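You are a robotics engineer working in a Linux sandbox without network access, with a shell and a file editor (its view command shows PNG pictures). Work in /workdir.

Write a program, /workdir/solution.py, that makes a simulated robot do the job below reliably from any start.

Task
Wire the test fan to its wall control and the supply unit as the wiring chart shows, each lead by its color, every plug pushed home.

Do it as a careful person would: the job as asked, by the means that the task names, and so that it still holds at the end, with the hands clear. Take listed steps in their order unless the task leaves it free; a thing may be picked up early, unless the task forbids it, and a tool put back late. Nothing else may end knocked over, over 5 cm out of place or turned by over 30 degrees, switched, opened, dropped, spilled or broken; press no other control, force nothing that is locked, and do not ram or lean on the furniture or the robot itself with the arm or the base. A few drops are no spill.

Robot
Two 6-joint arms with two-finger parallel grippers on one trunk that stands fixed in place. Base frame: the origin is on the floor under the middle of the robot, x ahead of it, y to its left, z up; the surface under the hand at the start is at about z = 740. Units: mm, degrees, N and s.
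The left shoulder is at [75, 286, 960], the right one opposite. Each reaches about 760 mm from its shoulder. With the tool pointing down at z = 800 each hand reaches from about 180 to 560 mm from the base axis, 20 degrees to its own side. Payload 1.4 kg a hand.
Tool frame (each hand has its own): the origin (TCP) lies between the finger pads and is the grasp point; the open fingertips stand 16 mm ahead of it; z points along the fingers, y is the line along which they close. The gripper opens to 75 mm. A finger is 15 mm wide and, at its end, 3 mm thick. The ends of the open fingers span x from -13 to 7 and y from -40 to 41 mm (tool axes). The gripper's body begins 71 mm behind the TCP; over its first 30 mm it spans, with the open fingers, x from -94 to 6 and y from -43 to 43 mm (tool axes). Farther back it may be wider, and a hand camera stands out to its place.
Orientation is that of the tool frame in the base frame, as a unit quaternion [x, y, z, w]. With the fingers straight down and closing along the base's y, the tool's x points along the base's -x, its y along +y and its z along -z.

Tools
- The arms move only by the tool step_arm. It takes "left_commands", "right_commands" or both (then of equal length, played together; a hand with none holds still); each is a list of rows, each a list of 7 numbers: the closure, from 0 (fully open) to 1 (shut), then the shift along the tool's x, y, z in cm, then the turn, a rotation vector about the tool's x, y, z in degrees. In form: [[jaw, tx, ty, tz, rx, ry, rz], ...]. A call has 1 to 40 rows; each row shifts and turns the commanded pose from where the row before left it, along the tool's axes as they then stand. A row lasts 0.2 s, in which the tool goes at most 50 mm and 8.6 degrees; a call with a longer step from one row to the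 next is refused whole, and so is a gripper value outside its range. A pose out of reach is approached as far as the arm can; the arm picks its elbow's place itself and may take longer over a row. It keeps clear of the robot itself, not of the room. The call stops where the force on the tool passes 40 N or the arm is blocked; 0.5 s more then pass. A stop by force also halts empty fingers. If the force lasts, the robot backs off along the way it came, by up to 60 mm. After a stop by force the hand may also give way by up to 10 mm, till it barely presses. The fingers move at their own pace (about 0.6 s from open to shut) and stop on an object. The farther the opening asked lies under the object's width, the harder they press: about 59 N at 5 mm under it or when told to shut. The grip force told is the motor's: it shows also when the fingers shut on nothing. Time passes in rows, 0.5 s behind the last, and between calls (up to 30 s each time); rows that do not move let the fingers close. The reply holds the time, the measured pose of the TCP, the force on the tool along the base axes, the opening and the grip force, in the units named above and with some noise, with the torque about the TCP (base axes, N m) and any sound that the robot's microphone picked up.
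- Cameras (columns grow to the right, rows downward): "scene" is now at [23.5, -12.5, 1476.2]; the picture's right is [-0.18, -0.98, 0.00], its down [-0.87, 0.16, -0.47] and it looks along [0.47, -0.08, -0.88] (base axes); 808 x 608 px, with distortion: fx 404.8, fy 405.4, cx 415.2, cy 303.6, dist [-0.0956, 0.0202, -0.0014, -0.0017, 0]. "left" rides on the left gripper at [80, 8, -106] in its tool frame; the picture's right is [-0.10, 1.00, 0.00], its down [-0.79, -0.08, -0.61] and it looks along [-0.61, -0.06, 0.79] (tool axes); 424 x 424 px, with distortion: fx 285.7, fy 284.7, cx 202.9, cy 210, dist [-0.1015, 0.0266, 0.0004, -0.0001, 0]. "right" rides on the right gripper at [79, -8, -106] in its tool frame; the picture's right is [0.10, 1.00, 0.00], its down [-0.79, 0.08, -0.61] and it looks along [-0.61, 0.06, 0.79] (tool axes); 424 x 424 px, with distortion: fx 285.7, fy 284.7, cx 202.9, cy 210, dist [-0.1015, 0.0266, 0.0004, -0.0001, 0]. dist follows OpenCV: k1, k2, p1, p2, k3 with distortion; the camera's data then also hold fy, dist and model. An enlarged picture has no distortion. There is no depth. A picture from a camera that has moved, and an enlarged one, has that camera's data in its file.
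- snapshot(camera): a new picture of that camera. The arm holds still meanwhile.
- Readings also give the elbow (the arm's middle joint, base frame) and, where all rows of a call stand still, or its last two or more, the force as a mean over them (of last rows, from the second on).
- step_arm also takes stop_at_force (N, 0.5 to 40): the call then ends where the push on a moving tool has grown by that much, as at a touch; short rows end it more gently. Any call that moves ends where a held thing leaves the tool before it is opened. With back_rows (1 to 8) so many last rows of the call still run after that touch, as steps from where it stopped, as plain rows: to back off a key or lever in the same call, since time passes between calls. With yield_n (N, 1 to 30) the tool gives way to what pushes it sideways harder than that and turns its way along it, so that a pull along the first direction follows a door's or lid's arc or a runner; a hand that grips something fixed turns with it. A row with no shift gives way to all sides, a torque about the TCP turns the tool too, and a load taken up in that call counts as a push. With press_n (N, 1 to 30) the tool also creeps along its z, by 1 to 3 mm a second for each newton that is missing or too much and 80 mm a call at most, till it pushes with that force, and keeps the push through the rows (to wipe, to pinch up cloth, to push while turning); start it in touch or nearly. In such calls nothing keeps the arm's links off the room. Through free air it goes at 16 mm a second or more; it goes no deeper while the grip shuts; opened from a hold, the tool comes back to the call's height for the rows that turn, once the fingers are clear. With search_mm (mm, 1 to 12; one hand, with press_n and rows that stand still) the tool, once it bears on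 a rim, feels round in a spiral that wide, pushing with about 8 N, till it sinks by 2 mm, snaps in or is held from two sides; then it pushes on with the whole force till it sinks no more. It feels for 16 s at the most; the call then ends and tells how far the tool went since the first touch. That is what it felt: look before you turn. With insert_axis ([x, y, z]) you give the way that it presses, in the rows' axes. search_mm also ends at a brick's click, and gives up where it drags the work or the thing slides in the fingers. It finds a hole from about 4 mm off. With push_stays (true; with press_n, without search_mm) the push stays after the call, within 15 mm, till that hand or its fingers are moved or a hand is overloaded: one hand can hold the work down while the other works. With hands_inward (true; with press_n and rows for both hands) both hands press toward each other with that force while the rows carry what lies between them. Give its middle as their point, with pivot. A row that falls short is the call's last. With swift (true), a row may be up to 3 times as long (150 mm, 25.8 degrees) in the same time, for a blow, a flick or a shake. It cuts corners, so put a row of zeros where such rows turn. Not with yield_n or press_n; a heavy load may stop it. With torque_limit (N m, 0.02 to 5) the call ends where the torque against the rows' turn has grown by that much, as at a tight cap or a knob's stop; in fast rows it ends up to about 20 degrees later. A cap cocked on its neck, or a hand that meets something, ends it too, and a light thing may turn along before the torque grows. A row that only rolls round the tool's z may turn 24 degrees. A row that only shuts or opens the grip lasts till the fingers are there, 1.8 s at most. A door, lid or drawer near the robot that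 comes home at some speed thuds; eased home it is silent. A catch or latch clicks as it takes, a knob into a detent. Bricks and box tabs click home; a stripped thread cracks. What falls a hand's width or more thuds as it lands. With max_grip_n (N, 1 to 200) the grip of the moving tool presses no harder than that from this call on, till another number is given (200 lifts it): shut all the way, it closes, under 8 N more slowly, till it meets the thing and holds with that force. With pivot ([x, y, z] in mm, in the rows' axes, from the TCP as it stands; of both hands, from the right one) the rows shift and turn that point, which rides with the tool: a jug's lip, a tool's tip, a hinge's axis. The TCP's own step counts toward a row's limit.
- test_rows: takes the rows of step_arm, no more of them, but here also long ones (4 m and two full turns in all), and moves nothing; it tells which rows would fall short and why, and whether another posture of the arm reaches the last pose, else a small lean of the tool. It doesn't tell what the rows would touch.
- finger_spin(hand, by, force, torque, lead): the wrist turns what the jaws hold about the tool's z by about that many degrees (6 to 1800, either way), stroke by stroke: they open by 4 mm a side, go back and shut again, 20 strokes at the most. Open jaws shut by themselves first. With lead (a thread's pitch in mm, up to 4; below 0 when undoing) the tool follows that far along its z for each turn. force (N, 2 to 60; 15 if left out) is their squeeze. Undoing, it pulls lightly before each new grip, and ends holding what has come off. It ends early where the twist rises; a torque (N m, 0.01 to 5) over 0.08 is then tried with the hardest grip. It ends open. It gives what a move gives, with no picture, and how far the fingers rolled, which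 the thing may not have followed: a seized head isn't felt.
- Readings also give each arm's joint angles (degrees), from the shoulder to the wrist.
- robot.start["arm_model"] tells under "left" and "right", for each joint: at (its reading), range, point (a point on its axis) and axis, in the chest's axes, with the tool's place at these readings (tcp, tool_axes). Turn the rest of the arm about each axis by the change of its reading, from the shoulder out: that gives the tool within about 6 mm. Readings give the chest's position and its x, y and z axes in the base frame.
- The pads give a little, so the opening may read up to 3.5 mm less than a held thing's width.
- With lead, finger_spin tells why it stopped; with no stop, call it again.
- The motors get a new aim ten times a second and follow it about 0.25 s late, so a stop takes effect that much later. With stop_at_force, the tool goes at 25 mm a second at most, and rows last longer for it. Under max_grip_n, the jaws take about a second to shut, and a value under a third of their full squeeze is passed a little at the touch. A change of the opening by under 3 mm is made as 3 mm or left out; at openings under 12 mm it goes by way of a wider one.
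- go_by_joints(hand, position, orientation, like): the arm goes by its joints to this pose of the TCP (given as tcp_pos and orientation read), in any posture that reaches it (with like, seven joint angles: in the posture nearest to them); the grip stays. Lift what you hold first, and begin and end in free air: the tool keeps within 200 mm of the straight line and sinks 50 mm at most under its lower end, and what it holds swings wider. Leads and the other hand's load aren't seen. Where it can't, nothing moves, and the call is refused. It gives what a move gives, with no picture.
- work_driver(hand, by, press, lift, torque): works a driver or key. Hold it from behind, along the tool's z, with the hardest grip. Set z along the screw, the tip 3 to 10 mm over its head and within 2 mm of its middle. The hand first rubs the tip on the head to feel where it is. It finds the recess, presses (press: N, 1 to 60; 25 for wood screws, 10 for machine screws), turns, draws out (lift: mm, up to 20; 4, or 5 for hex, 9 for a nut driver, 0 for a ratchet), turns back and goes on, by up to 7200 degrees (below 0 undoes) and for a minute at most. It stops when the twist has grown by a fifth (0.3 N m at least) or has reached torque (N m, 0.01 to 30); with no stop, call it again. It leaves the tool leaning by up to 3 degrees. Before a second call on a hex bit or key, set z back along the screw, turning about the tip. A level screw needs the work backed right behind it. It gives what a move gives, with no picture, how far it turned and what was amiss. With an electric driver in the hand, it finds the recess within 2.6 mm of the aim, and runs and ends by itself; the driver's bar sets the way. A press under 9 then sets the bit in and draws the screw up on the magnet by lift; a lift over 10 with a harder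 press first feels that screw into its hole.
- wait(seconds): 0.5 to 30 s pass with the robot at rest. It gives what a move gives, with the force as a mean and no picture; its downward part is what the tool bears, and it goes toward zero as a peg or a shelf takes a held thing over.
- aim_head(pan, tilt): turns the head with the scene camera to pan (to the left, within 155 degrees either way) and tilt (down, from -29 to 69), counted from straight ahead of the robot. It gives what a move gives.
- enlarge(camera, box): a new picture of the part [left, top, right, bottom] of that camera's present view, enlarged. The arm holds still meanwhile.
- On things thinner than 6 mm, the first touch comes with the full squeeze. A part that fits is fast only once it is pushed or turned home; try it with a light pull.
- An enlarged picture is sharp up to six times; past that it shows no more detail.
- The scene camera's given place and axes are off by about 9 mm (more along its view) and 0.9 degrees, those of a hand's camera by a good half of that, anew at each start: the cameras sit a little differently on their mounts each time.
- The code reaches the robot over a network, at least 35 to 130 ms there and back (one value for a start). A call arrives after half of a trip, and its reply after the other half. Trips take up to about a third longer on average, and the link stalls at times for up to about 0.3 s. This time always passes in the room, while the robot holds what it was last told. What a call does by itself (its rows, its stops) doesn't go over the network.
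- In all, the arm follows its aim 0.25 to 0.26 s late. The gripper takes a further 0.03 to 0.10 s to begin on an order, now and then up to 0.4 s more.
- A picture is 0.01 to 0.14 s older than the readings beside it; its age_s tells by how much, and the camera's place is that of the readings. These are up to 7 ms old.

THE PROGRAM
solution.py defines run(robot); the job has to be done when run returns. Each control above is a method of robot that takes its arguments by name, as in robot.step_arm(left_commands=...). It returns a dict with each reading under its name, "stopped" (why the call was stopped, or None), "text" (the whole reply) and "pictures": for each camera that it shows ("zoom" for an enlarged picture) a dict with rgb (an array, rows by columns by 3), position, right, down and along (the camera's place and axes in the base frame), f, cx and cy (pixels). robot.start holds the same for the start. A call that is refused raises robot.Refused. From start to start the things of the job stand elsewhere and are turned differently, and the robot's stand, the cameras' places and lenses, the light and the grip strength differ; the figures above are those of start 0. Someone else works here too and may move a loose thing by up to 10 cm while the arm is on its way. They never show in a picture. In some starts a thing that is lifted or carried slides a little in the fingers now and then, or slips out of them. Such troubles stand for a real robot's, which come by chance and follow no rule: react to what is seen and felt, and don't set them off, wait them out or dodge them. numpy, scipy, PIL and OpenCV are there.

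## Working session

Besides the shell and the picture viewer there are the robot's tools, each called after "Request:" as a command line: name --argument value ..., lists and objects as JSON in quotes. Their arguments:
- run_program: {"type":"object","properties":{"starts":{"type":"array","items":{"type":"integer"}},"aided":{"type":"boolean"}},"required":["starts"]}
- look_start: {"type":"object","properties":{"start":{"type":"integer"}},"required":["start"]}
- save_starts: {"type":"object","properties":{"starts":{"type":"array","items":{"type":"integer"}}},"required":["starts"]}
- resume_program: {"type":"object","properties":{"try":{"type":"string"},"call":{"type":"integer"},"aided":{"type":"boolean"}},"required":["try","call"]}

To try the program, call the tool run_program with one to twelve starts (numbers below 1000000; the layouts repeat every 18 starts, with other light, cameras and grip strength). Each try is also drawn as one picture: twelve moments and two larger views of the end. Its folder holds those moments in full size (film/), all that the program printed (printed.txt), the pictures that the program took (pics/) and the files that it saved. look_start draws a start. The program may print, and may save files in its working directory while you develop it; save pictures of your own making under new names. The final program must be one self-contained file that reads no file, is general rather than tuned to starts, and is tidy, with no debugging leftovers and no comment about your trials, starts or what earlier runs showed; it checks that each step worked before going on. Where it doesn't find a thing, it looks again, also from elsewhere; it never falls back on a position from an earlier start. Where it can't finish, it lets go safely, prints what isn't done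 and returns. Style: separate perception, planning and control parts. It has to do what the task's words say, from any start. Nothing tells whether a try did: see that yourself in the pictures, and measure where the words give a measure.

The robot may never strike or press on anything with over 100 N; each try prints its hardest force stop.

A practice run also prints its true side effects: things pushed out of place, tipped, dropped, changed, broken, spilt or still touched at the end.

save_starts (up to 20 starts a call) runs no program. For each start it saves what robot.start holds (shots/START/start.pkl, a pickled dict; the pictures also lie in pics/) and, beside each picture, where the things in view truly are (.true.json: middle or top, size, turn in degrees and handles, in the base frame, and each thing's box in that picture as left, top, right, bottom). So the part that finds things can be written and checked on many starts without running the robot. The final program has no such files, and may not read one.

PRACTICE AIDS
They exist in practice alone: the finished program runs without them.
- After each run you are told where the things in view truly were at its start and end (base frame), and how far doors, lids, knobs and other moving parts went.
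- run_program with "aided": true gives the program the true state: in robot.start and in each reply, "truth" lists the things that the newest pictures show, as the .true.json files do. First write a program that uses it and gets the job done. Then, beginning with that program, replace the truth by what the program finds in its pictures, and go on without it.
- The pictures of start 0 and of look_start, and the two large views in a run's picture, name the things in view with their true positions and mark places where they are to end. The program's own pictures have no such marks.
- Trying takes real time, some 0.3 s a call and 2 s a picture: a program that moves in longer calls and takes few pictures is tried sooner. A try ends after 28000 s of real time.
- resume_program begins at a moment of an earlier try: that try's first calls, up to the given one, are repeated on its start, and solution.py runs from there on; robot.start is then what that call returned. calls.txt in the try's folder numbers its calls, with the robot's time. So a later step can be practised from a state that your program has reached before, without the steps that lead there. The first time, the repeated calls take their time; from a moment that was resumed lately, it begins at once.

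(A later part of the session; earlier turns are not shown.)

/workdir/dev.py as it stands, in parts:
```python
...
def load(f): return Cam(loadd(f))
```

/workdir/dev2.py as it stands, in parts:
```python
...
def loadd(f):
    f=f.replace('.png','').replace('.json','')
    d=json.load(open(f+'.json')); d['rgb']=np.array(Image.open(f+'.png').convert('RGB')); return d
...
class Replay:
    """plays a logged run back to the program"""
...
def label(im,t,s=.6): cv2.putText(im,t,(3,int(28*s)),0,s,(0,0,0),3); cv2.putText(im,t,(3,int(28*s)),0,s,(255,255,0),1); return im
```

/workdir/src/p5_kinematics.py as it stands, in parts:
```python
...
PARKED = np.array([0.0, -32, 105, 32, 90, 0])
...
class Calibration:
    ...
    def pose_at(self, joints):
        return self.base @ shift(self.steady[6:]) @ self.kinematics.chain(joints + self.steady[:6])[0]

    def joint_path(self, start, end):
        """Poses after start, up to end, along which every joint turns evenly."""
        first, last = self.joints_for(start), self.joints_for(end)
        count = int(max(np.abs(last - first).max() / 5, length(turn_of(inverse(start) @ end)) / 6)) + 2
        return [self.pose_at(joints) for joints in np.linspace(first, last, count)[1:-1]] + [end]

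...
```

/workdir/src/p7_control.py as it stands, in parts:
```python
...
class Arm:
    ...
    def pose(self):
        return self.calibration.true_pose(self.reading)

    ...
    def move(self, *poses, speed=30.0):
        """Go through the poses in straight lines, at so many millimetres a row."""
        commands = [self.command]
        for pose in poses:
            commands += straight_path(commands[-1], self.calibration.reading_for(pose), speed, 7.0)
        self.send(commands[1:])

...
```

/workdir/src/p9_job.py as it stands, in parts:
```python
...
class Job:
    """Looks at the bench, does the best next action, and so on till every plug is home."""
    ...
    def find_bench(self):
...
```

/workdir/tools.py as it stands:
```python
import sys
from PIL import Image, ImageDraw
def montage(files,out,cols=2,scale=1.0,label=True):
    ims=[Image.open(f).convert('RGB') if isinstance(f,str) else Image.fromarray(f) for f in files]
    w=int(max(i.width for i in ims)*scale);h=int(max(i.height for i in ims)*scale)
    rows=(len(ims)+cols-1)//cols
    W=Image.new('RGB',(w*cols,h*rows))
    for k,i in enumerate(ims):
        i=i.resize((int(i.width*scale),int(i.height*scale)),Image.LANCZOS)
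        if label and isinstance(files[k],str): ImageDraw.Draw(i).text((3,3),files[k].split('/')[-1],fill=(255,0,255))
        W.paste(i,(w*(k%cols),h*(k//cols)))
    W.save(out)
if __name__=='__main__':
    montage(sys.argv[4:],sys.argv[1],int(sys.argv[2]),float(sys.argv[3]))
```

```bash
cd /workdir && cat src/p7_control.py src/p8_skills.py
```

```text
# ======================================================================================
# Control
# ======================================================================================

class Trouble(Exception):
    """A step didn't work out."""


class Link:
    """The robot, with its latest readings and a count of the snaps that it has heard."""

    def __init__(self, robot):
        self.robot, self.reading, self.snaps = robot, robot.start, 0

    def call(self, control, **arguments):
        try:
            reply = getattr(self.robot, control)(**arguments)
        except self.robot.Refused as refusal:
            raise Trouble(f"the robot refused {control}: {refusal}") from refusal
        if "left_tcp_pos" in reply:
            self.reading = reply
        self.snaps += "snap" in str(reply.get("heard"))
        return reply

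    def picture(self, camera, box=None):
        if box is None:
            return self.call("snapshot", camera=camera)["pictures"][camera]
        return self.call("enlarge", camera=camera, box=box)["pictures"]["zoom"]


class Arm:
    """One arm with its gripper and camera. Poses are the heel's true ones, in the bench frame."""
    MOST_ROWS = 40

    def __init__(self, link, hand):
        self.link, self.hand = link, hand
        self.kinematics = Kinematics(link.robot.start, hand)
        self.calibration = Calibration(self.kinematics)
        self.command, self.command_known, self.closure = self.reading, True, 0.0
        self.lens = View(link.robot.start["pictures"][hand])
        self.mount, self.mount_known = inverse(self.reading) @ self.lens.given_pose, False
        self.measure_mount(self.lens)

    @property
    def reading(self):
        position, orientation = (self.link.reading[f"{self.hand}_{name}"] for name in ("tcp_pos", "orientation"))
        return pose_of(position, Rotation.from_quat(orientation).as_matrix()) @ shift(HEEL)

    @property
    def pose(self):
        return self.calibration.true_pose(self.reading)

    @property
    def lag(self):
        """How far the command lies beyond the reading, along the bench's axes."""
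        return self.calibration.base[:3, :3] @ (self.command - self.reading)[:3, 3]

    @property
    def opening(self):
        return self.link.reading[f"{self.hand}_width"]

    def measure_mount(self, view):
        """Find where the camera sits on the hand, from a picture that shows the fingers well."""
        view.pose = self.mount
        mount = fit_camera_mount(view, self.opening)
        if mount is not None:
            self.mount, self.mount_known = mount, True

    def look(self, around=None):
        """A new view of the hand camera, enlarged around these points, and its mask of the fingers."""
        self.lens.pose = self.pose @ self.mount
        box = None if around is None else self.lens.box_around(around)
        view = View(self.link.picture(self.hand, box), self.lens.pose)
        return view, beside_fingers(view, self.pose, self.opening)

    def rows(self, commands):
        tcps = [pose @ shift(-HEEL) for pose in [self.command, *commands]]
        steps = [inverse(before) @ after for before, after in zip(tcps, tcps[1:])]
        return {f"{self.hand}_commands": [np.r_[self.closure, step[:3, 3] / 10, turn_of(step)].tolist()
                                          for step in steps]}

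    def reaches(self, poses):
        """Whether the robot itself holds these poses to be in reach, one after the other."""
        picks = np.unique(np.linspace(0, len(poses) - 1, self.MOST_ROWS).round().astype(int))
        commands = [self.calibration.reading_for(poses[k]) for k in picks]
        return "fall short" not in self.link.call("test_rows", **self.rows(commands))["text"]

    def send(self, commands):
        """Play commands, one a row; they are poses as the motors would read them."""
        for first in range(0, len(commands), self.MOST_ROWS):
            part = commands[first:first + self.MOST_ROWS]
            reply = self.link.call("step_arm", **self.rows(part))
            if reply["stopped"] or "out of reach" in reply["text"]:
                self.command, self.command_known = self.reading, False
                raise Trouble(f"the {self.hand} arm didn't get there: {reply['stopped'] or 'out of reach'}")
            self.command = part[-1]

    def move(self, *poses, speed=30.0):
        """Go through the poses in straight lines, at so many millimetres a row."""
        commands = [self.command]
        for pose in poses:
            commands += straight_path(commands[-1], self.calibration.reading_for(pose), speed, 7.0)
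        self.send(commands[1:])

    def move_by(self, way, speed=4.0):
        """Shift the command, so that the lead it has against the joints' friction is kept."""
        goal = shift(way @ self.calibration.base[:3, :3]) @ self.command
        self.send(straight_path(self.command, goal, speed, 7.0))

    def travel(self, room, goal, carrying=False):
        poses, _ = room.route(self.calibration, self.calibration.true_pose(self.command), goal, carrying)
        self.move(*poses, speed=22 if carrying else 40)

    def park(self, room):
        """Draw the arm back out of the view and out of the other arm's way."""
        self.calibration.passing[:] = 0
        self.travel(room, self.calibration.pose_at(PARKED))
        if not self.command_known:
            tcp = self.command @ shift(-HEEL)
            reply = self.link.call("go_by_joints", hand=self.hand, position=tcp[:3, 3].tolist(),
                                   orientation=Rotation.from_matrix(tcp[:3, :3]).as_quat().tolist(),
                                   like=np.insert(PARKED, 2, 0).tolist())
            self.command_known = not reply["stopped"]

    def settle(self, pose, tolerance):
        """Go to a pose nearby and make up for what the joints' friction holds back."""
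        self.move(pose, speed=10)
        for _ in range(3):
            miss = pose[:3, 3] - self.pose[:3, 3]
            if length(miss) > tolerance:
                self.move_by(0.8 * miss)

    def push(self, pose, force, point):
        """Hold a pose while this point of the heel frame pushes with a force."""
        goal = self.kinematics.pushing(self.calibration.reading_for(pose), force @ self.calibration.base[:3, :3], point)
        self.send(straight_path(self.command, goal, 20, 5, at_least=2))

    def ease_off(self):
        """Take a push back, in two stages, as the arm straightens out."""
        for share in (0.7, 1.0):
            path = straight_path(self.command, self.reading, 20, 5, at_least=2)
            self.send(path[:int(np.ceil(share * len(path)))])

    def set_opening(self, opening):
        """The opening to take up in the next move."""
        self.closure = 1 - opening / FULL_OPENING

    def open_to(self, opening):
        self.set_opening(opening)
        self.send([self.command] * 2)


PLUG_WIDTHS, THINNEST_HOLD = (8.5, 12.3), 1.0  # what the gripper reads on a plug alone, and at least on a cord
SEEN_WELL, SEEN_ROUGHLY = (0.4, 0.1, 0.1, 0.3, 0.3, 0.3), (0.5, 0.5, 0.5, 0.3, 1.0, 0.3)
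AT_PLUG, AT_CORD = (4, 4, 1, 1e3, 1e3, 1e3), (12, 12, 1.5, 1e3, 1e3, 1e3)


def take_bearings(arm, plugs, reach):
    """Learn from the sockets in view, beside these plugs, where the hand truly is."""
    view, free = arm.look()
    correction = find_sockets(view, free * view.beside(map(plug_solid, plugs)), reach)
    if correction is None:
        raise Trouble(f"the {arm.hand} hand's camera doesn't find the sockets")
    arm.calibration.learn(arm.reading, correction @ arm.pose, SEEN_ROUGHLY)


def touch_down(arm, height):
    """Lower the hand from about this height over the bench till its fingertips rest on it."""
    arm.move_by(-Z * (height + arm.lag[2] + 3))
    for _ in range(9):
        before = arm.pose[2, 3]
        arm.move_by(-Z * 2.5)
        if arm.lag[2] < -6 and before - arm.pose[2, 3] < 1.0:
            return
    raise Trouble("the fingertips don't meet the bench")


def learn_place(arm, heel, spread):
    """Take in that the hand has got to the place of this planned pose."""
    arm.calibration.learn(arm.reading, pose_of(heel[:3, 3], arm.pose[:3, :3]), spread)


def plug_in_hand(arm, sideways=0.4):
    """The pose, in the heel frame, of the plug between the fingers."""
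    nominal = arm.pose @ inverse(PLUG_GRASP)
    view, _ = arm.look(box_corners(body_middle(nominal), (24, 15, 15)))
    plug = fit_plug_in_hand(view, beside_fingers(view, arm.pose, arm.opening, 0.2), nominal, sideways)
    if plug is None:
        raise Trouble("no plug shows between the fingers")
    return inverse(arm.pose) @ plug


def take_plug(arm, colour, mapped):
    """From over a lying plug, take it in the grasp for plugging in."""
    plug = mapped
    for height, reach, swing in ((55, 34, 24), (20, 16, 8)):
        arm.move(shift(Z * height) @ plug @ PLUG_GRASP, speed=20)
        seen = sight_plug(*arm.look(box_corners(body_middle(plug), (reach + 25, reach + 25, 15))), colour, plug, reach, swing)
        if seen is None:
            raise Trouble(f"the {colour} plug isn't where it was seen")
        plug = level_pose(body_middle(seen), heading(seen[:3, 0])) @ shift(X * BODY_LENGTH / 2)
    goal = plug @ PLUG_GRASP
    for tries_left in (2, 1, 0):
        arm.settle(shift(Z * 7) @ goal, 1.5)
        touch_down(arm, 7)
        miss = ((arm.pose @ plug_in_hand(arm, sideways=5.2) @ PLUG_GRASP - arm.pose)[:3, 3]) * (1, 1, 0)
        if abs(miss @ plug[:3, 0]) < 2.5 or not tries_left:
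            break
        goal = pose_of(arm.pose[:3, 3] + miss, goal[:3, :3])
        arm.move_by(Z * 14, speed=7)
    arm.open_to(0)
    if not PLUG_WIDTHS[0] < arm.opening < PLUG_WIDTHS[1]:
        raise Trouble(f"the fingers didn't close on the {colour} plug alone")
    learn_place(arm, mapped @ PLUG_GRASP, AT_PLUG)


def take_lead(arm, colour, heel, leads):
    """From over a lead, take it as planned; gives the shift between the plan and what the hand found."""
    found = np.eye(4)
    for height, reach in ((55, 30), (18, 10)):
        arm.move(shift(Z * height) @ found @ heel, speed=20)
        view, free = arm.look(box_corners((found @ heel)[:3, 3], (2 * reach + 20, 2 * reach + 20, 10)))
        view.pose = inverse(found) @ view.pose
        way = sight_leads(view, free, leads, colour, heel[:3, 3], reach)
        if way is None:
            raise Trouble(f"the {colour} lead isn't where it was seen")
        found = found @ shift(way)
    arm.settle(shift(Z * 12) @ found @ heel, 1.5)
    touch_down(arm, 7)
    arm.open_to(0)
    if arm.opening < THINNEST_HOLD:
        raise Trouble(f"the fingers missed the {colour} lead")
    learn_place(arm, heel, AT_CORD)
    return shift((arm.pose - heel)[:3, 3])


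def lay_down(arm, room, heel):
    """Carry what the hand holds to the bench, till the fingertips rest on it at this pose."""
    arm.travel(room, HOVER @ heel, carrying=True)
    arm.move(shift(Z * 14) @ heel, speed=14)
    touch_down(arm, 7)


class Insertion:
    """Putting the plug in an arm's hand into a socket, watched by that hand's camera.

    Places, ways and forces are given in the frame of the plug's seat.
    """
    AIMS = ((0, 0), (0, 2.2), (0, -2.2), (2.2, 0), (-2.2, 0), (0, 4), (0, -4))
    FEELING_FORCE, SURELY_IN = 4.5, 6.0
    PUSHES = (9, 12, 15, 18, 20, 22, 24, 26, 28, 30, 32, 32, 32, 32)

    def __init__(self, arm, socket, roll, other_plugs):
        self.arm, self.socket, self.seat, self.other_plugs = arm, socket, seat(socket, roll), other_plugs
        self.plug, self.snaps = plug_in_hand(arm), arm.link.snaps

    @property
    def snapped(self):
        return self.arm.link.snaps > self.snaps

    def on_axis(self, x):
        """Where a point of the plug's axis is."""
        return moved(inverse(self.seat) @ self.arm.pose @ self.plug, X * x)

    @property
    def tip(self):
        return self.on_axis(PIN_LENGTH)

    @property
    def sight(self):
        """The way from the camera to the pin's tip, for a millimetre into the socket."""
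        way = moved(inverse(self.plug), self.arm.mount[:3, 3]) - X * PIN_LENGTH
        return way / way[0]

    @property
    def spot(self):
        """The place on the unit's face that the pin's tip covers in the camera's view."""
        return self.tip - self.sight * self.tip[0]

    def pose_with_tip(self, tip):
        return self.seat @ shift(tip - X * PIN_LENGTH) @ inverse(self.plug)

    def push(self, tip, force):
        self.arm.push(self.pose_with_tip(tip), self.seat[:3, :3] @ force, moved(self.plug, X * PIN_LENGTH))

    def watch(self):
        """Correct the hand's pose by the rings around the socket."""
        arm, sockets = self.arm, sockets_around(self.socket)
        if arm.opening < PLUG_WIDTHS[0]:
            raise Trouble("the plug slipped out of the fingers")
        view, free = arm.look(np.concatenate([box_corners(centre, (1, 15, 15)) for centre in SOCKETS[sockets]]))
        free *= view.beside(map(plug_solid, [arm.pose @ self.plug, *self.other_plugs]))
        correction = track_sockets(view, free, sockets)
        if correction is not None:
            arm.calibration.learn(arm.reading, correction @ arm.pose, SEEN_WELL, lasting=False)

    def approach(self):
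        """Bring the pin to the socket along the camera's line of sight, where its distance doesn't matter."""
        self.arm.move(self.pose_with_tip(-24 * self.sight), self.pose_with_tip(-14 * self.sight), speed=8)
        self.plug, depths = plug_in_hand(self.arm), [-np.inf] * 2
        for _ in range(24):
            self.watch()
            depths.append(self.tip[0])
            if self.tip[0] > 14 or (self.tip[0] > -8 and self.arm.lag[0] > 5 and depths[-1] - depths[-3] < 1.5):
                self.plug = self.plug @ shift(self.sight * (np.clip(self.tip[0], -1, 4.5) - self.tip[0]))
                return
            advance = 3.5 if self.tip[0] < -8 else 2.2 if length(self.spot) < 1.5 else 0.7
            self.arm.move_by(self.seat[:3, :3] @ (advance * self.sight - 0.7 * self.spot))
        raise Trouble("the pin doesn't reach the socket")

    def feel_for_hole(self):
        """Steer the pin over the ring under a light push, till it sinks or is held from the sides."""
        touched, aims, sideways = self.tip[0], [np.r_[0, aim] for aim in self.AIMS], 0.6
        for _ in range(24):
            before, way = self.spot, aims[0] - self.spot
            if self.tip[0] > 3 and length(way) < 2:
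                return
            self.push(self.tip + way, X * self.FEELING_FORCE + sideways * unit(way))
            self.watch()
            if self.tip[0] > min(self.SURELY_IN, touched + 4.5) or sideways > 3.5:
                return
            if (aims[0] - self.spot) @ unit(way) < 0.5:
                aims, sideways = aims[1:], max(0.6, sideways - 0.6)
            elif (self.spot - before) @ unit(way) < 0.5:
                sideways += 0.6
            if not aims:
                break
        raise Trouble("the pin doesn't find the hole")

    def press_home(self):
        """Push harder and harder, steering the plug's rear into line, till it snaps in."""
        steering = np.zeros(3)
        for force in self.PUSHES:
            self.push(X * (self.tip[0] + 4), X * force + steering)
            if self.snapped:
                return
            self.watch()
            if force >= 15 and self.tip[0] < 4.5:
                raise Trouble("the pin isn't in the hole")
            astray = self.on_axis(PLUG_GRASP[0, 3]) * (0, 1, 1)
            steering = np.clip(steering - 0.6 * over(length(astray), 0.7) * unit(astray), -5, 5)
        raise Trouble("the plug doesn't snap in")

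    def attempt(self, *steps):
        """Go through these steps and ease off; tells whether the socket now holds the plug."""
        try:
            for step in steps:
                step()
        except Trouble as trouble:
            print(f"At socket {self.socket + 1}: {trouble}.")
        self.arm.ease_off()
        if not self.snapped:
            self.watch()
        return self.snapped or self.tip[0] > self.SURELY_IN
```

```bash
cd /workdir && cat src/p9_job.py exp/logger.py exp/hooks.py dev2.py
```

```text
# ======================================================================================
# Job
# ======================================================================================

class Job:
    """Looks at the bench, does the best next action, and so on till every plug is home."""
    MOST_ACTIONS = 60

    def __init__(self, robot):
        self.link = Link(robot)
        self.arms = {hand: Arm(self.link, hand) for hand in HANDS}
        self.scene, self.base = None, np.eye(4)
        self.leads, self.gaps, self.tried, self.oriented = [], {}, Counter(), set()

    @property
    def room(self):
        return Room(self.base, self.gaps)

    @property
    def undone(self):
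        return [socket for socket in range(len(SOCKETS)) if self.gaps.get(socket) != 0]

    def plugs_beside(self, socket=None):
        return [shift(SOCKETS[other] - X * gap) for other, gap in self.gaps.items() if other != socket]

    def close_up(self, centre, half):
        return View(self.link.picture("scene", self.scene.box_around(box_corners(centre, half))), self.scene.pose)

    def find_bench(self):
        for aim in (None, (0, 55), (-45, 55), (45, 55), (0, 35)):
            if aim:
                self.link.call("aim_head", pan=aim[0], tilt=aim[1])
            self.scene = View(self.link.picture("scene"))
            for guess in guess_benches(self.scene):
                self.scene.pose = inverse(guess) @ self.scene.given_pose
                correction = confirm_bench(self.close_up(SOCKETS.mean(0), (30, 300, 60)))
                if correction is not None:
                    self.scene.pose = correction @ self.scene.pose
                    bench = guess @ inverse(correction)
                    self.base = inverse(level_pose((*bench[:2, 3], BENCH_TOP), heading(bench[:3, 0])))
                    for arm in self.arms.values():
                        arm.calibration.base = self.base
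                    return
        raise Trouble("the units with their sockets don't show anywhere")

    def survey(self):
        """See, with both arms parked, how the plugs sit and the leads lie."""
        if self.gaps:
            for centre in SOCKETS[[1, 4, 7]]:
                self.close_up(centre - X * 20, (40, 100, 10))
        view = top_view([self.close_up((-100, y, 0), (200, 175, 1)) for y in (70, -250, -570)])
        hands = [moved(arm.pose, hand_outline(FULL_OPENING)) for arm in self.arms.values()]
        plate = moved(self.scene.pose @ inverse(self.scene.given_pose), box_corners(*ROBOT_PLATE))
        self.leads = find_leads(view, view.beside([plate, *hands]), {socket: WIRING[socket] for socket in self.gaps})

    def next_action(self):
        """The best action whose whole route the robot holds to be in reach; None if there is none."""
        calibrations = {hand: arm.calibration for hand, arm in self.arms.items() if hand in self.oriented}
        planner = Planner(self.room, calibrations, WIRING, self.leads, self.gaps, self.tried)
        for action in islice(planner.actions(), 60):
            route = planner.whole_route(action)
            if route is not None and self.arms[action.hand].reaches(route):
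                return action
        return None

    def orient(self, arm):
        """Let an arm learn from several views of the sockets how its readings are off."""
        arm.set_opening(FULL_OPENING)
        for pose in self.room.outlooks(arm.calibration):
            if arm.reaches(self.room.route(arm.calibration, arm.pose, pose)[0]):
                arm.travel(self.room, pose)
                if not arm.mount_known:
                    arm.measure_mount(View(self.link.picture(arm.hand)))
                with suppress(Trouble):
                    take_bearings(arm, self.plugs_beside(), 19 if arm.hand in self.oriented else 35)
                    self.oriented.add(arm.hand)
        if arm.hand not in self.oriented:
            raise Trouble(f"the {arm.hand} hand's camera finds the sockets from nowhere")

    def relay(self, arm, action):
        arm.set_opening(action.opening)
        arm.travel(self.room, HOVER @ action.taken)
        try:
            found = take_lead(arm, action.colour, action.taken, self.leads)
            arm.move(shift(Z * 35) @ arm.pose, speed=12)
            lay_down(arm, self.room, found @ action.laid)
        finally:
            arm.open_to(action.opening)
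        for socket, colour in enumerate(WIRING):
            self.tried[PlugIn, socket] *= colour != action.colour

    def plug_in(self, arm, action):
        (above, _), (before, _) = action.stations
        others = self.plugs_beside(action.socket)
        arm.set_opening(PLUG_OPENING)
        arm.travel(self.room, above)
        take_plug(arm, action.colour, action.plug)
        arm.move(HOVER @ arm.pose, speed=14)
        arm.travel(self.room, before, carrying=True)
        take_bearings(arm, [*others, arm.pose @ inverse(PLUG_GRASP)], 16)
        insertion = Insertion(arm, action.socket, action.roll, others)
        for _ in range(3):
            if insertion.attempt(insertion.approach, insertion.feel_for_hole, insertion.press_home):
                return self.leave_plug(arm, action, insertion)
        raise Trouble(f"the {action.colour} plug doesn't go into its socket")

    def push_home(self, arm, action):
        (before, home), = action.stations
        held, others = shift(-X * action.gap) @ home, self.plugs_beside(action.socket)
        arm.set_opening(RELEASE_OPENING)
        arm.travel(self.room, before)
        take_bearings(arm, self.plugs_beside(), 16)
        arm.settle(held @ OFF_PLUG, 1.5)
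        take_bearings(arm, self.plugs_beside(), 8)
        arm.settle(held, 1.0)
        arm.open_to(0)
        insertion = Insertion(arm, action.socket, action.roll, others)
        if not insertion.attempt(insertion.watch, insertion.press_home):
            del self.gaps[action.socket]
            raise Trouble(f"the {action.colour} plug came out of its socket")
        self.leave_plug(arm, action, insertion)

    def leave_plug(self, arm, action, insertion):
        self.gaps[action.socket] = 0 if insertion.snapped else max(1.0, PIN_LENGTH - insertion.tip[0])
        self.tried[action.hand, action.socket, np.sign(action.roll)] += not insertion.snapped
        arm.open_to(RELEASE_OPENING)
        arm.move(arm.pose @ OFF_PLUG, speed=7)

    def withdraw(self, arm):
        """Lay down what the hand still holds, and park the arm."""
        for _ in range(3):
            try:
                if arm.closure == 1:
                    try:
                        if arm.opening > THINNEST_HOLD and arm.pose[2, 3] > 20:
                            arm.move(shift((-25, 0, 15)) @ arm.pose, speed=10)
                            spot = np.clip(arm.pose[:3, 3], (BENCH_FRONT + 100, -550, BODY_RADIUS), (-90, 100, BODY_RADIUS))
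                            lay_down(arm, self.room, level_pose(spot, heading(arm.pose[:3, 2])) @ PLUG_GRASP)
                    finally:
                        arm.open_to(RELEASE_OPENING)
                if arm.pose[2, 3] < 150:
                    arm.move((STAND_OFF if arm.pose[2, 3] > 20 else HOVER) @ arm.pose, speed=15)
                return arm.park(self.room)
            except Trouble as trouble:
                print(f"While withdrawing: {trouble}.")
        raise Trouble(f"the {arm.hand} arm can't be drawn back")

    def do(self, action):
        arm = self.arms[action.hand]
        self.tried.update([action.colour, (type(action), action.colour if isinstance(action, Relay) else action.socket)])
        try:
            {PlugIn: self.plug_in, PushHome: self.push_home, Relay: self.relay}[type(action)](arm, action)
        except Trouble as trouble:
            print(f"With the {action.colour} lead: {trouble}.")
        finally:
            self.withdraw(arm)

    def work(self):
        for arm in reversed(self.arms.values()):
            arm.move(*arm.calibration.joint_path(arm.pose, arm.calibration.pose_at(PARKED)))
        self.find_bench()
        for arm in self.arms.values():
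            with suppress(Trouble):
                self.orient(arm)
            self.withdraw(arm)
        for _ in range(self.MOST_ACTIONS):
            self.survey()
            if not self.undone:
                return
            action = self.next_action()
            if action is None:
                raise Trouble("no way shows to get at the remaining plugs")
            self.do(action)


def run(robot):
    job = Job(robot)
    try:
        job.work()
    except Trouble as trouble:
        print(f"Giving up: {trouble}.")
    for socket in job.undone:
        print(f"Not done: no {WIRING[socket]} plug is home in socket {socket + 1} from the left.")
    if not job.undone:
        print("All ten plugs are home.")

import pickle as _pickle, time as _time, traceback as _tb
np.set_printoptions(precision=2,suppress=True,linewidth=200)
class Logged:
    def __init__(s,robot): s._r=robot; s.start=robot.start; s.Refused=robot.Refused; s.log=[]; s.truth=robot.start.get('truth')
    def __getattr__(s,name):
        def f(**k):
            try: r=getattr(s._r,name)(**k)
            except s.Refused: s.log.append((name,k,None,None)); raise
            if 'truth' in r: s.truth=r['truth']
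            s.log.append((name,k,{a:(b if a!='pictures' else {c:{x:y for x,y in d.items() if x!='rgb'} for c,d in b.items()}) for a,b in r.items()},None))
            return r
        return f
    def save(s): _pickle.dump(s.log,open('log.pkl','wb')); _pickle.dump(dict(s.start),open('start.pkl','wb'))

# ---- dev hooks (not part of the final program)
def _describe(a):
    n=type(a).__name__
    if n=='Relay': return '%s %s %s at %s op %d lean %s by %s yaw %.0f'%(n,a.hand,a.colour,a.taken[:2,3].round(),a.opening,np.degrees(np.arcsin(a.taken[2,:2])).round(),(a.laid-a.taken)[:2,3].round(),turn_of(a.laid@inverse(a.taken))[2])
    return '%s %s %s ->%d roll %d'%(n,a.hand,a.colour,a.socket,a.roll)+(' from %s %.0f'%(a.plug[:2,3].round(),heading(a.plug[:3,0])) if n=='PlugIn' else ' gap %.1f'%a.gap)
_L=[None]
def _n():
    L=_L[0]; return len(L.log) if isinstance(L,Logged) else L.i
def _wrap(owner,name,after=None,before=None):
    f=owner[name] if isinstance(owner,dict) else getattr(owner,name)
    def g(*a,**k):
        if before: before(*a,**k)
        r=f(*a,**k)
        if after: after(r,*a,**k)
        return r
    owner.__setitem__(name,g) if isinstance(owner,dict) else setattr(owner,name,g)
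_wrap(Job,'do',before=lambda j,a:print('== %d t%.0f'%(_n(),j.link.reading['clock']),_describe(a)),after=lambda r,j,a:isinstance(_L[0],Logged) and _L[0].save())
_wrap(Job,'survey',after=lambda r,j:print('-- %d survey'%_n(),' '.join('%s:%d%s'%(l.colour,arc_lengths(l.cord)[-1],''.join('S' if l.sockets[e] is not None else 'p' if l.plugs[e] is not None else '?' for e in(0,1))) for l in j.leads),{k:round(float(g),1) for k,g in j.gaps.items() if g}))
_wrap(Job,'leave_plug',before=lambda j,arm,a,i:print('   LEFT',a.socket,'snapped' if i.snapped else 'NOT snapped %.1f'%i.tip[0]))
def _lb(c,reading,pose,spread,lasting=True):
    if lasting: e=c.true_pose(reading); print('   %d learn'%_n(),spread[0],(pose-e)[:3,3].round(1),turn_of(pose@inverse(e)).round(1))
_wrap(Calibration,'learn',before=_lb)
_wrap(Insertion,'watch',after=lambda r,s:print('    %d d %.1f'%(_n(),s.tip[0]),s.spot[1:].round(1),'rear',s.on_axis(-24)[1:].round(1),'lag %.0f'%s.arm.lag[0]))
_wrap(Insertion,'push',after=lambda r,s,tip,force:print('     F',force.round(1),'SNAP' if s.snapped else ''))
_wrap(globals(),'plug_in_hand',after=lambda r,*a,**k:print('   %d in hand'%_n(),(PLUG_GRASP@r)[:3,3].round(1),turn_of(PLUG_GRASP@r).round(1)))
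_wrap(globals(),'sight_plug',after=lambda r,v,f,c,e,*a:print('   %d sight'%_n(),None if r is None else ((body_middle(r)-body_middle(e)).round(1),turn_of(r@inverse(e)).round(0))))
_wrap(globals(),'sight_leads',after=lambda r,*a:print('   %d sight_leads'%_n(),r))
_wrap(globals(),'touch_down',after=lambda r,arm,h:print('   %d touch z %.1f lag %.1f'%(_n(),arm.pose[2,3],arm.lag[2])))
_wrap(Arm,'open_to',after=lambda r,arm,o:o==0 and print('   width',arm.opening))
_run=run
def run(robot):
    L=_L[0]=robot if type(robot).__name__=='Replay' else Logged(robot)
    try: _run(L)
    except Exception: _tb.print_exc()
    if L is not robot: L.save(); print(' \n'*3000)
_S=[]
_wrap(globals(),'find_leads',after=lambda r,v,*a:_S.append(dict(n=_n(),jpg=cv2.imencode('.jpg',v.rgb)[1],cam=dict(f=v.focus[0],cx=v.centre[0],cy=v.centre[1],position=v.pose[:3,3],right=-Y,down=-X,along=-Z),leads=[(l.colour,l.cord,l.plugs,l.sockets) for l in r])))
def _keep(r,j):
    _S[-1].update(action=None if r is None else (type(r).__name__,dict(vars(r))),base=j.base,gaps=dict(j.gaps),steady={h:a.calibration.steady.copy() for h,a in j.arms.items()})
_wrap(Job,'next_action',after=_keep)
_wrap(Job,'survey',after=lambda r,j:_pickle.dump(_S,open(getattr(_L[0],'__dict__',{}).get('d','.')+'/surveys.pkl','wb')))
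_C=[]; _K=[0]
_wrap(Link,'picture',after=lambda *a:_K.__setitem__(0,_K[0]+1))
def _case(name):
    def f(r,v,free,*a):
        a=[[(l.colour,l.cord,l.plugs,l.sockets) for l in x] if isinstance(x,list) and x and isinstance(x[0],Lead) else x for x in a]
        _C.append(dict(name=name,n=_n(),k=_K[0]-1,pose=v.pose.copy(),free=cv2.imencode('.png',np.uint8(free*255))[1],args=a,result=r,action=_S[-1].get('action') if _S else None))
    _wrap(globals(),name,after=f)
for _x in('sight_plug','sight_leads','fit_plug_in_hand','find_sockets','track_sockets'): _case(_x)
def _dump(*a):
    d=getattr(_L[0],'__dict__',{}).get('d','.'); _pickle.dump(_C,open(d+'/cases.pkl','wb'))
    if d=='.': _pickle.dump(_S,open('surveys.pkl','wb'))
_wrap(Job,'do',after=_dump)
import sys,glob,os,pickle,json,time; sys.path.insert(0,"/workdir")
for _f in sorted(glob.glob('/workdir/src/p*.py')): exec(compile(open(_f).read(),_f,'exec'))
from PIL import Image
from tools import montage
np.set_printoptions(precision=2,suppress=True,linewidth=170)
def loadd(f):
    f=f.replace('.png','').replace('.json','')
    d=json.load(open(f+'.json')); d['rgb']=np.array(Image.open(f+'.png').convert('RGB')); return d
def rpose(r,h): return pose_of(r[h+'_tcp_pos'],Rotation.from_quat(r[h+'_orientation']).as_matrix())
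def dots(im,px,col,r=0):
    for p in np.reshape(px,(-1,2)):
        if r: cv2.circle(im,(int(round(p[0])),int(round(p[1]))),r,col,1)
        elif 0<=round(p[0])<im.shape[1] and 0<=round(p[1])<im.shape[0]: im[int(round(p[1])),int(round(p[0]))]=col
def oldlog(d):
    L=pickle.load(open(d+'/log.pkl','rb')); fs=[f for f in sorted(glob.glob(d+'/pics/*.png')) if '/000_' not in f]; r=None;k=0
    for i,(n,kw,rep,cmd) in enumerate(L):
        if 'left_tcp_pos' in rep: r=rep
        if n in('snapshot','enlarge'): yield fs[k],kw['camera'],r,cmd; k+=1
if os.path.exists('/workdir/pics/m.png'): os.remove('/workdir/pics/m.png')
def mount_of(s,h):
    st=pickle.load(open(f'/workdir/shots/{s}/start.pkl','rb'))
    v=View(st['pictures'][h]); v.pose=inverse(rpose(st,h)@shift(HEEL))@v.given_pose
    return fit_camera_mount(v,st[h+'_width'])
def up(v,k=2,gain=1):
    return cv2.resize(np.clip(v.rgb*float(gain),0,255).astype(np.uint8),None,fx=k,fy=k,interpolation=cv2.INTER_CUBIC)
class Replay:
    """plays a logged run back to the program"""
    class Refused(Exception): pass
    class End(BaseException): pass
    def __init__(s,d,stop=None):
        s.d=d; s.L=pickle.load(open(d+'/log.pkl','rb')); s.i=0; s.stop=stop
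        if os.path.exists(d+'/start.pkl'): s.start=pickle.load(open(d+'/start.pkl','rb'))
        else: s.start=pickle.load(open('/workdir/shots/%s/start.pkl'%d.split('start')[-1],'rb'))
        s.fs=[f for f in sorted(glob.glob(d+'/pics/*.png'),key=lambda f:int(os.path.basename(f).split('_')[0])) if '/000_' not in f]; s.k=0
    def __getattr__(s,name):
        def f(**k):
            if s.i>=len(s.L) or s.i==s.stop: raise Replay.End()
            n,kw,rep,_=s.L[s.i]; s.i+=1
            if n!=name: print('replay diverges at',s.i,n,name); raise Replay.End()
            if rep is None: raise s.Refused('logged refusal')
            rep=dict(rep)
            if n in('snapshot','enlarge'):
                s.file=s.fs[s.k]; s.k+=1
                rep['pictures']={c:dict(d,rgb=np.array(Image.open(s.file).convert('RGB'))) for c,d in rep['pictures'].items()}
            return rep
        return f
COL=dict(green=(0,255,0),white=(255,0,255),black=(255,255,0),red=(0,255,255),blue=(255,128,0))
def draw_leads(v,leads,im=None):
    im=v.rgb.copy() if im is None else im
    for l in leads:
        dots(im,v.project(l.cord[::2]),COL[l.colour],1)
        for e in l.loose:
            if l.plugs[e] is not None: a,b=np.int32(v.project(moved(l.plugs[e],[(-30,0,0),(14,0,0)]))); cv2.arrowedLine(im,tuple(a),tuple(b),COL[l.colour],2,tipLength=.3)
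            else: dots(im,v.project(l.cord[-e]),COL[l.colour],14)
    return im
def describe(a):
    n=type(a).__name__
    if n=='Relay': return '%s %s %s at %s op %d lean %s by %s yaw %.0f'%(n,a.hand,a.colour,a.taken[:2,3].round(),a.opening,np.degrees(np.arcsin(a.taken[2,:2])).round(),(a.laid-a.taken)[:2,3].round(),turn_of(a.laid@inverse(a.taken))[2])
    return '%s %s %s ->%d roll %d'%(n,a.hand,a.colour,a.socket,a.roll)+(' from %s %.0f'%(a.plug[:2,3].round(),heading(a.plug[:3,0])) if n=='PlugIn' else '')

def sub(f,a,b):
    f=glob.glob('/workdir/src/'+f+'*')[0]; s=open(f).read(); assert s.count(a)==1,(f,a,s.count(a)); open(f,'w').write(s.replace(a,b))
def cases(name,runs='0*'):
    for f in sorted(glob.glob('/workdir/runs/%s/cases.pkl'%(runs.replace('_','_start') if '_' in runs else runs+'_*'))):
        d=os.path.dirname(f); fs=[x for x in sorted(glob.glob(d+'/pics/*.png'),key=lambda f:int(os.path.basename(f).split('_')[0])) if '/000_' not in x]
        for c in pickle.load(open(f,'rb')):
            if c['name']==name and c['k']<len(fs): yield dict(c,file=fs[c['k']],dir=d,id=os.path.basename(d).replace('start','')+':%d'%c['n'])
def view_of(c): return View(loadd(c['file']),c['pose'].copy()),np.float32(cv2.imdecode(c['free'],0)/255)
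def label(im,t,s=.6): cv2.putText(im,t,(3,int(28*s)),0,s,(0,0,0),3); cv2.putText(im,t,(3,int(28*s)),0,s,(255,255,0),1); return im
```

```bash
cd /workdir && ls runs | tr '\n' ' ' && df -h . | tail -1 && cat exp/fast.py sm.py sv.py && python3 sm.py 015
```

```text
002_start1 003_start0 004_start0 004_start1 004_start11 004_start13 004_start14 004_start15 004_start16 004_start2 004_start3 004_start4 004_start5 004_start9 005_start0 006_start0 006_start14 007_start0 008_start0 008_start14 008_start5 008_start7 009_start5 010_start14 011_start5 012_start10 012_start14 012_start5 012_start7 012_start8 013_start18 013_start19 013_start20 013_start21 013_start22 013_start24 013_start27 013_start29 013_start30 013_start31 013_start33 013_start34 014_start0 014_start10 014_start14 014_start5 014_start7 014_start9 015_start0 015_start1 015_start10 015_start14 015_start16 015_start3 015_start4 015_start7 /dev/vda        252G  3.5G   78G   5% /
# fast replay (surveys and actions from surveys.pkl) to collect cases.pkl
exec(open('/workdir/dev2.py').read()); exec(open('/workdir/exp/logger.py').read()); exec(open('/workdir/exp/hooks.py').read())
R=Replay(sys.argv[1]); S=pickle.load(open(sys.argv[1]+'/surveys.pkl','rb'))
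def survey(j):
    while R.i<len(R.L) and R.L[R.i][0]!='step_arm':
        if R.L[R.i][0]=='enlarge': R.k+=1; _K[0]+=1
        R.i+=1
    if not S or not S[0].get('action'): raise Replay.End()
    _S.append(S.pop(0)); j.leads=[Lead(*l) for l in _S[-1]['leads']]
Job.survey=survey; Job.next_action=lambda j:globals()[_S[-1]['action'][0]](**_S[-1]['action'][1])
with suppress(Replay.End): run(R)
# python3 sm.py 015 [starts]: one line per action
import sys,glob,re
for d in sorted(glob.glob('/workdir/runs/%s_*'%sys.argv[1]),key=lambda d:int(d.split('start')[1])):
    if sys.argv[2:] and d.split('start')[1] not in sys.argv[2:]: continue
    out=[]; sv=''
    for l in open(d+'/printed.txt'):
        l=l.rstrip()
        if l.startswith('--'):
            p=l.split()[3:]; sv=' '.join(x for x in p if '?' in x)+''.join(' no-'+c for c in('black','blue','red','white','green') if c+':' not in l)+(l[l.index('{'):] if '{}' not in l else '')
        elif l.startswith('=='):
            p=l.split(); out.append('%d/%s %s%s%s'%(len([o for o in out if '/' in o[:4]]),p[1],'['+sv.strip()+']' if sv else '',{'Relay':'~','PlugIn':'','PushHome':'H'}[p[3]]+p[4][0],'-'+p[5] if p[3]=='Relay' else p[6][2:]))
        elif 'LEFT' in l: out[-1]+=' NOT '+l.split()[-1] if 'NOT' in l else ' ok'
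        elif 'SNAP' in l: out[-1]+=' %dN'%float(re.findall(r'[\d.]+',l)[0])
        elif l and not l.startswith(' ') and not l.startswith('Not done'):
            t=re.sub(r'^(With the \w+ lead|At socket \d+): (the )?','',l).replace('; the commanded pose is now the measured one','').replace("arm didn't get there: ",'')
            t=re.sub(r"\w+ (plug|lead) isn't where it was seen",'UNSEEN',t); t=re.sub(r'stopped in row \d+ \(\w+ hand\): (the )?','',t)
            if not out: out.append('')
            out[-1]+=' <'+t.rstrip('.')[:60]+'>'
    print('##',d.split('/')[-1],'|',' | '.join(out))
# python3 sv.py scale run:i,j,k run:i ...: surveys with the previous action and previous lead drawn
exec(open('/workdir/dev2.py').read())
ims=[]
for a in sys.argv[2:]:
    d,ks=a.split(':'); S=pickle.load(open('/workdir/runs/%s/surveys.pkl'%d.replace('_','_start'),'rb'))
    for k in (range(len(S)) if ks=='' else map(int,ks.split(','))):
        k%=len(S); s=S[k]; v=View(dict(s['cam'],rgb=cv2.imdecode(s['jpg'],1))); im=v.rgb.copy()
        if os.environ.get('LEADS'): draw_leads(v,[Lead(*l) for l in s['leads']],im)
        if k and S[k-1].get('action'):
            n,A=S[k-1]['action']
            for l in S[k-1]['leads']:
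                if l[0]==A['colour']: dots(im,v.project(Lead(*l).marks[::2]),(255,255,0),2)
            if n=='Relay':
                for p,c in((A['taken'],(255,255,0)),(A['laid'],(255,0,255))): dots(im,v.project(p[:3,3]),c,12); dots(im,v.project(p[:3,3]),c,11)
        cv2.putText(im,'%s:%d n%d'%(d,k,s['n']),(10,40),0,1.3,(255,255,255),3); ims.append(im)
montage(ims,'/workdir/pics/m.png',min(2,len(ims)),float(sys.argv[1]))
## 015_start0 | 0/28 r2 15N ok | 1/86 r3 28N ok | 2/152 l5 15N ok | 3/224 l6 15N ok | 4/289 r4 18N ok | 5/356 ~r-red | 6/388 r8 22N ok | 7/460 r1 20N ok | 8/530 r7 15N ok | 9/598 r0 <right hand's camera doesn't find the sockets> | 10/648 r9 <right hand's camera doesn't find the sockets> | 11/691 r0 <right hand's camera doesn't find the sockets> | 12/729 r9 15N ok | 13/788 ~l-green | 14/820 r0 <right hand's camera doesn't find the sockets> | 15/861 r0 <right hand's camera doesn't find the sockets> | 16/910 r0 <right hand's camera doesn't find the sockets> | 17/951 ~l-green | 18/984 r0 <right hand's camera doesn't find the sockets> | 19/1024 r0 <right hand's camera doesn't find the sockets> | 20/1065 r0 <right hand's camera doesn't find the sockets> | 21/1106 ~l-green
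## 015_start1 | 0/30 [red:403p?]r2 <right force on the tool passed its limit at 40 N (the readin> NOT 9.6 | 1/120 [red:403p?{2: 4.4}]Hr2 <no plug shows between the fingers> | 2/140 [red:403p?{2: 4.4}]Hr2 <no plug shows between the fingers> | 3/159 [red:403p?{2: 4.4}]Hr2 <no plug shows between the fingers> | 4/180 [red:403p?{2: 4.4}]Hr2 <no plug shows between the fingers> | 5/201 [red:403p?{2: 4.4}]r3 22N ok | 6/270 [red:403p?{2: 4.4}]~l-blue | 7/302 [red:423??{2: 4.4}]l6 22N ok | 8/385 [red:423??{2: 4.4}]r5 22N ok | 9/455 [red:411??{2: 4.4}]r1 <UNSEEN> | 10/469 [red:411??{2: 4.4}]~r-red <UNSEEN> | 11/482 [no-red{2: 4.4}]r7 <UNSEEN> | 12/494 [red:423??{2: 4.4}]~r-red <UNSEEN> | 13/507 [red:423??{2: 4.4}]~r-red <UNSEEN> | 14/520 [red:423??{2: 4.4}]r1 18N ok | 15/591 [red:423??{2: 4.4}]~r-red <UNSEEN> | 16/604 [red:423??{2: 4.4}]~r-red <UNSEEN> <While withdrawing: the right out of reach> <While withdrawing: the right out of reach> <While withdrawing: the right out of reach> <Giving up: the right arm can't be drawn back>
## 015_start3 | 0/31 r2 24N ok | 1/123 l3 15N ok | 2/210 ~l-blue | 3/244 l6 15N ok | 4/310 r5 <UNSEEN> | 5/322 r5 <UNSEEN> | 6/334 r5 <UNSEEN> | 7/346 ~l-blue | 8/379 r5 <no plug shows between the fingers> | 9/413 l8 24N ok | 10/495 r4 24N ok | 11/592 r5 18N ok | 12/665 l7 18N ok | 13/736 l1 <UNSEEN> | 14/748 l1 <UNSEEN> | 15/760 ~l-white | 16/793 r1 <UNSEEN> | 17/807 l1 <UNSEEN> | 18/821 l1 <UNSEEN> | 19/835 r9 12N ok | 20/913 ~l-green | 21/945 r0 <right force on the tool passed its limit at 40 N (the readin> NOT 6.7
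## 015_start4 | 0/20 [black:327p? white:499p?]~r-black | 1/49 [white:499p?]r3 22N ok | 2/125 [white:499p?]r2 24N ok | 3/205 [white:499p?]~r-blue | 4/237 [white:467p?]r6 18N ok | 5/310 [white:467p?]r5 <right arm was blocked> <pin isn't in the hole> <no plug shows between the fingers> <blue plug doesn't go into its socket> <While withdrawing: the right force on the tool passed its li> | 6/440 [blue:331S? white:467p?]~r-blue <fingers missed the blue lead> | 7/462 [blue:331S? white:467p?]~r-blue <fingers missed the blue lead> | 8/485 [blue:331S? white:467p?]~r-blue <fingers missed the blue lead> | 9/508 [blue:331S? white:471p?]~r-blue <fingers missed the blue lead> | 10/532 [blue:331S? white:467p?]r4 20N ok | 11/598 [blue:331S? white:495p?]~r-blue <fingers missed the blue lead> | 12/621 [blue:331S? white:499p?]~r-white | 13/655 [blue:331S? red:407S? white:495p?]~r-red | 14/687 [blue:331S? white:495p?]r8 15N ok | 15/749 [blue:331S? white:495p?]r1 <UNSEEN> | 16/763 [blue:331S? white:491p?]r1 <UNSEEN> | 17/777 [blue:331S? white:495p?]~r-white | 18/807 [blue:331S?]r1 <no plug shows between the fingers> | 19/828 [blue:331S?]~r-white | 20/859 [blue:327S?]~r-blue <fingers missed the blue lead> | 21/882 [blue:331S?]r1 15N ok
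## 015_start7 | 0/30 r2 20N ok | 1/95 [black:323S?]~r-black | 2/127 ~r-black | 3/159 ~l-black | 4/191 ~r-black | 5/225 ~l-black | 6/257 r3 12N ok | 7/321 r6 15N ok | 8/387 r5 24N ok | 9/461 r4 18N ok | 10/532 r8 18N ok | 11/611 r7 <right force on the tool passed its limit at 40 N (the readin> NOT 9.3 | 12/693 [{7: 4.7}]Hl7 18N ok | 13/723 r1 18N ok | 14/796 r0 <right hand's camera doesn't find the sockets> | 15/829 r9 15N ok | 16/889 r0 24N ok <All ten plugs are home>
## 015_start10 | 0/30 ~l-black | 1/58 r2 20N ok | 2/145 l3 <UNSEEN> | 3/157 l3 <UNSEEN> | 4/169 l3 18N ok | 5/253 ~l-blue | 6/285 l6 20N ok | 7/378 l5 <UNSEEN> | 8/392 l5 <UNSEEN> | 9/406 l5 18N ok | 10/497 ~r-red | 11/529 r4 18N ok | 12/607 ~r-red | 13/638 l8 20N ok | 14/729 r7 24N ok | 15/799 r1 <UNSEEN> | 16/813 r1 <no plug shows between the fingers> | 17/841 ~l-white <UNSEEN> | 18/856 r1 <no plug shows between the fingers> | 19/883 ~l-white <UNSEEN> | 20/898 ~l-white <UNSEEN> | 21/913 l9 <UNSEEN>
## 015_start14 | 0/30 r2 18N ok | 1/105 ~l-black | 2/138 r3 15N ok | 3/202 ~l-blue | 4/234 r5 18N ok | 5/298 l6 <no plug shows between the fingers> | 6/317 l6 <UNSEEN> | 7/329 ~l-blue | 8/361 l6 20N ok | 9/430 l4 15N ok | 10/493 l1 24N ok | 11/563 l7 15N ok | 12/630 l9 15N ok | 13/705 l0 15N ok <Giving up: no way shows to get at the remaining plugs>
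## 015_start16 | 0/30 r2 15N ok | 1/107 r3 22N ok | 2/199 ~l-blue <fingers missed the blue lead> | 3/221 ~l-blue <fingers missed the blue lead> | 4/244 ~l-blue <fingers missed the blue lead> | 5/266 ~l-blue | 6/299 l6 <UNSEEN> | 7/311 l5 18N ok | 8/385 l6 18N ok | 9/452 r8 15N ok | 10/522 r4 18N ok | 11/600 [white:495p?]~l-white | 12/634 r7 24N ok | 13/704 l1 <UNSEEN> | 14/716 l1 <UNSEEN> | 15/728 l1 <UNSEEN> | 16/740 ~l-white | 17/771 l1 <UNSEEN> | 18/785 r9 20N ok | 19/858 ~l-green | 20/889 l0 18N ok | 21/958 r1 <UNSEEN>
```

```bash
cd /workdir && cat > exp/sock_data.py <<'EOF'
exec(open('/workdir/dev2.py').read())
out=[]
for d in sorted(glob.glob('/workdir/runs/%s_*'%sys.argv[1])):
    R=Replay(d); j=Job(R)
    for arm in reversed(j.arms.values()): arm.move(*arm.calibration.joint_path(arm.pose, arm.calibration.pose_at(PARKED)))
    j.find_bench()
    S=pickle.load(open(d+'/surveys.pkl','rb'))
    ks=np.cumsum([n in('snapshot','enlarge') and rep is not None for n,kw,rep,_ in R.L])
    for i,s in enumerate(S):
        n=s['n']
        if R.L[n-4][0]=='enlarge' and R.L[n-4][1]['camera']=='scene' and i:
            k=ks[n-1]
            truth=R.L[n-1][2].get('truth')
            out.append(dict(id=os.path.basename(d).replace('start','')+':%d'%i,files=R.fs[k-6:k-3],tops=R.fs[k-3:k],pose=j.scene.pose.copy(),gaps=s.get('gaps'),base=j.base,truth=[R.L[m][2].get('truth') for m in range(n-6,n)]))
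pickle.dump(out,open('/workdir/exp/sock%s.pkl'%sys.argv[1],'wb')); print(len(out))
EOF
python3 exp/sock_data.py 015 && python3 - <<'EOF'
exec(open('/workdir/dev2.py').read())
D={d['id']:d for d in pickle.load(open('exp/sock015.pkl','rb'))}
print(D['015_3:22']['truth'][0])
ims=[]
for k in ('015_3:22','015_7:12','015_4:22','015_1:6'):
    for f in D[k]['files']: ims.append(label(loadd(f)['rgb'].copy(),k,1))
montage(ims,'pics/m.png',3,0.6)
EOF
```

```text
150Traceback (most recent call last):
  File "<stdin>", line 3, in <module>
KeyError: '015_3:22'
```

View /workdir/pics/m.png

```text
The path /workdir/pics/m.png does not exist. Please provide a valid path.
```

```bash
cd /workdir && python3 - <<'EOF'
exec(open('/workdir/dev2.py').read())
D={d['id']:d for d in pickle.load(open('exp/sock015.pkl','rb'))}
print(str(D['015_3:21']['truth'][0])[:900])
ims=[]
for k in ('015_3:21','015_7:12','015_4:21','015_1:6'):
    for f in D[k]['files']: ims.append(label(loadd(f)['rgb'].copy(),k,1))
montage(ims,'pics/m.png',3,0.6)
EOF
```

```text
[{'name': 'green test lead', 'centre': [308.0, -12.0, 749.0], 'corners': [[267.0, 275.0, 746.0], [331.0, -184.0, 750.0], [459.0, -185.0, 785.0], [267.0, 275.0, 746.0]], 'top_z': 785.0}, {'name': 'green lead plug', 'centre': [269.0, 299.0, 746.0], 'size': [12.0, 12.0, 52.0], 'yaw': 176.0, 'tilt': 90, 'foot_top_z': [738.0, 754.0]}, {'name': 'green lead plug', 'centre': [483.0, -185.0, 785.0], 'size': [12.0, 12.0, 52.0], 'yaw': 90.0, 'tilt': 90, 'foot_top_z': [776.0, 794.0]}, {'name': 'white test lead', 'centre': [309.0, 41.0, 752.0], 'corners': [[313.0, 278.0, 746.0], [352.0, -98.0, 762.0], [459.0, -105.0, 785.0], [313.0, 278.0, 746.0]], 'top_z': 785.0}, {'name': 'white lead plug', 'centre': [321.0, 301.0, 746.0], 'size': [12.0, 12.0, 52.0], 'yaw':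 161.0, 'tilt': 90, 'foot_top_z': [739.0, 753.0]}, {'name': 'white lead plug', 'centre': [483.0, -105.0, 785.0], 'size': [12.0, 12.0, 52.0], 'ya
```

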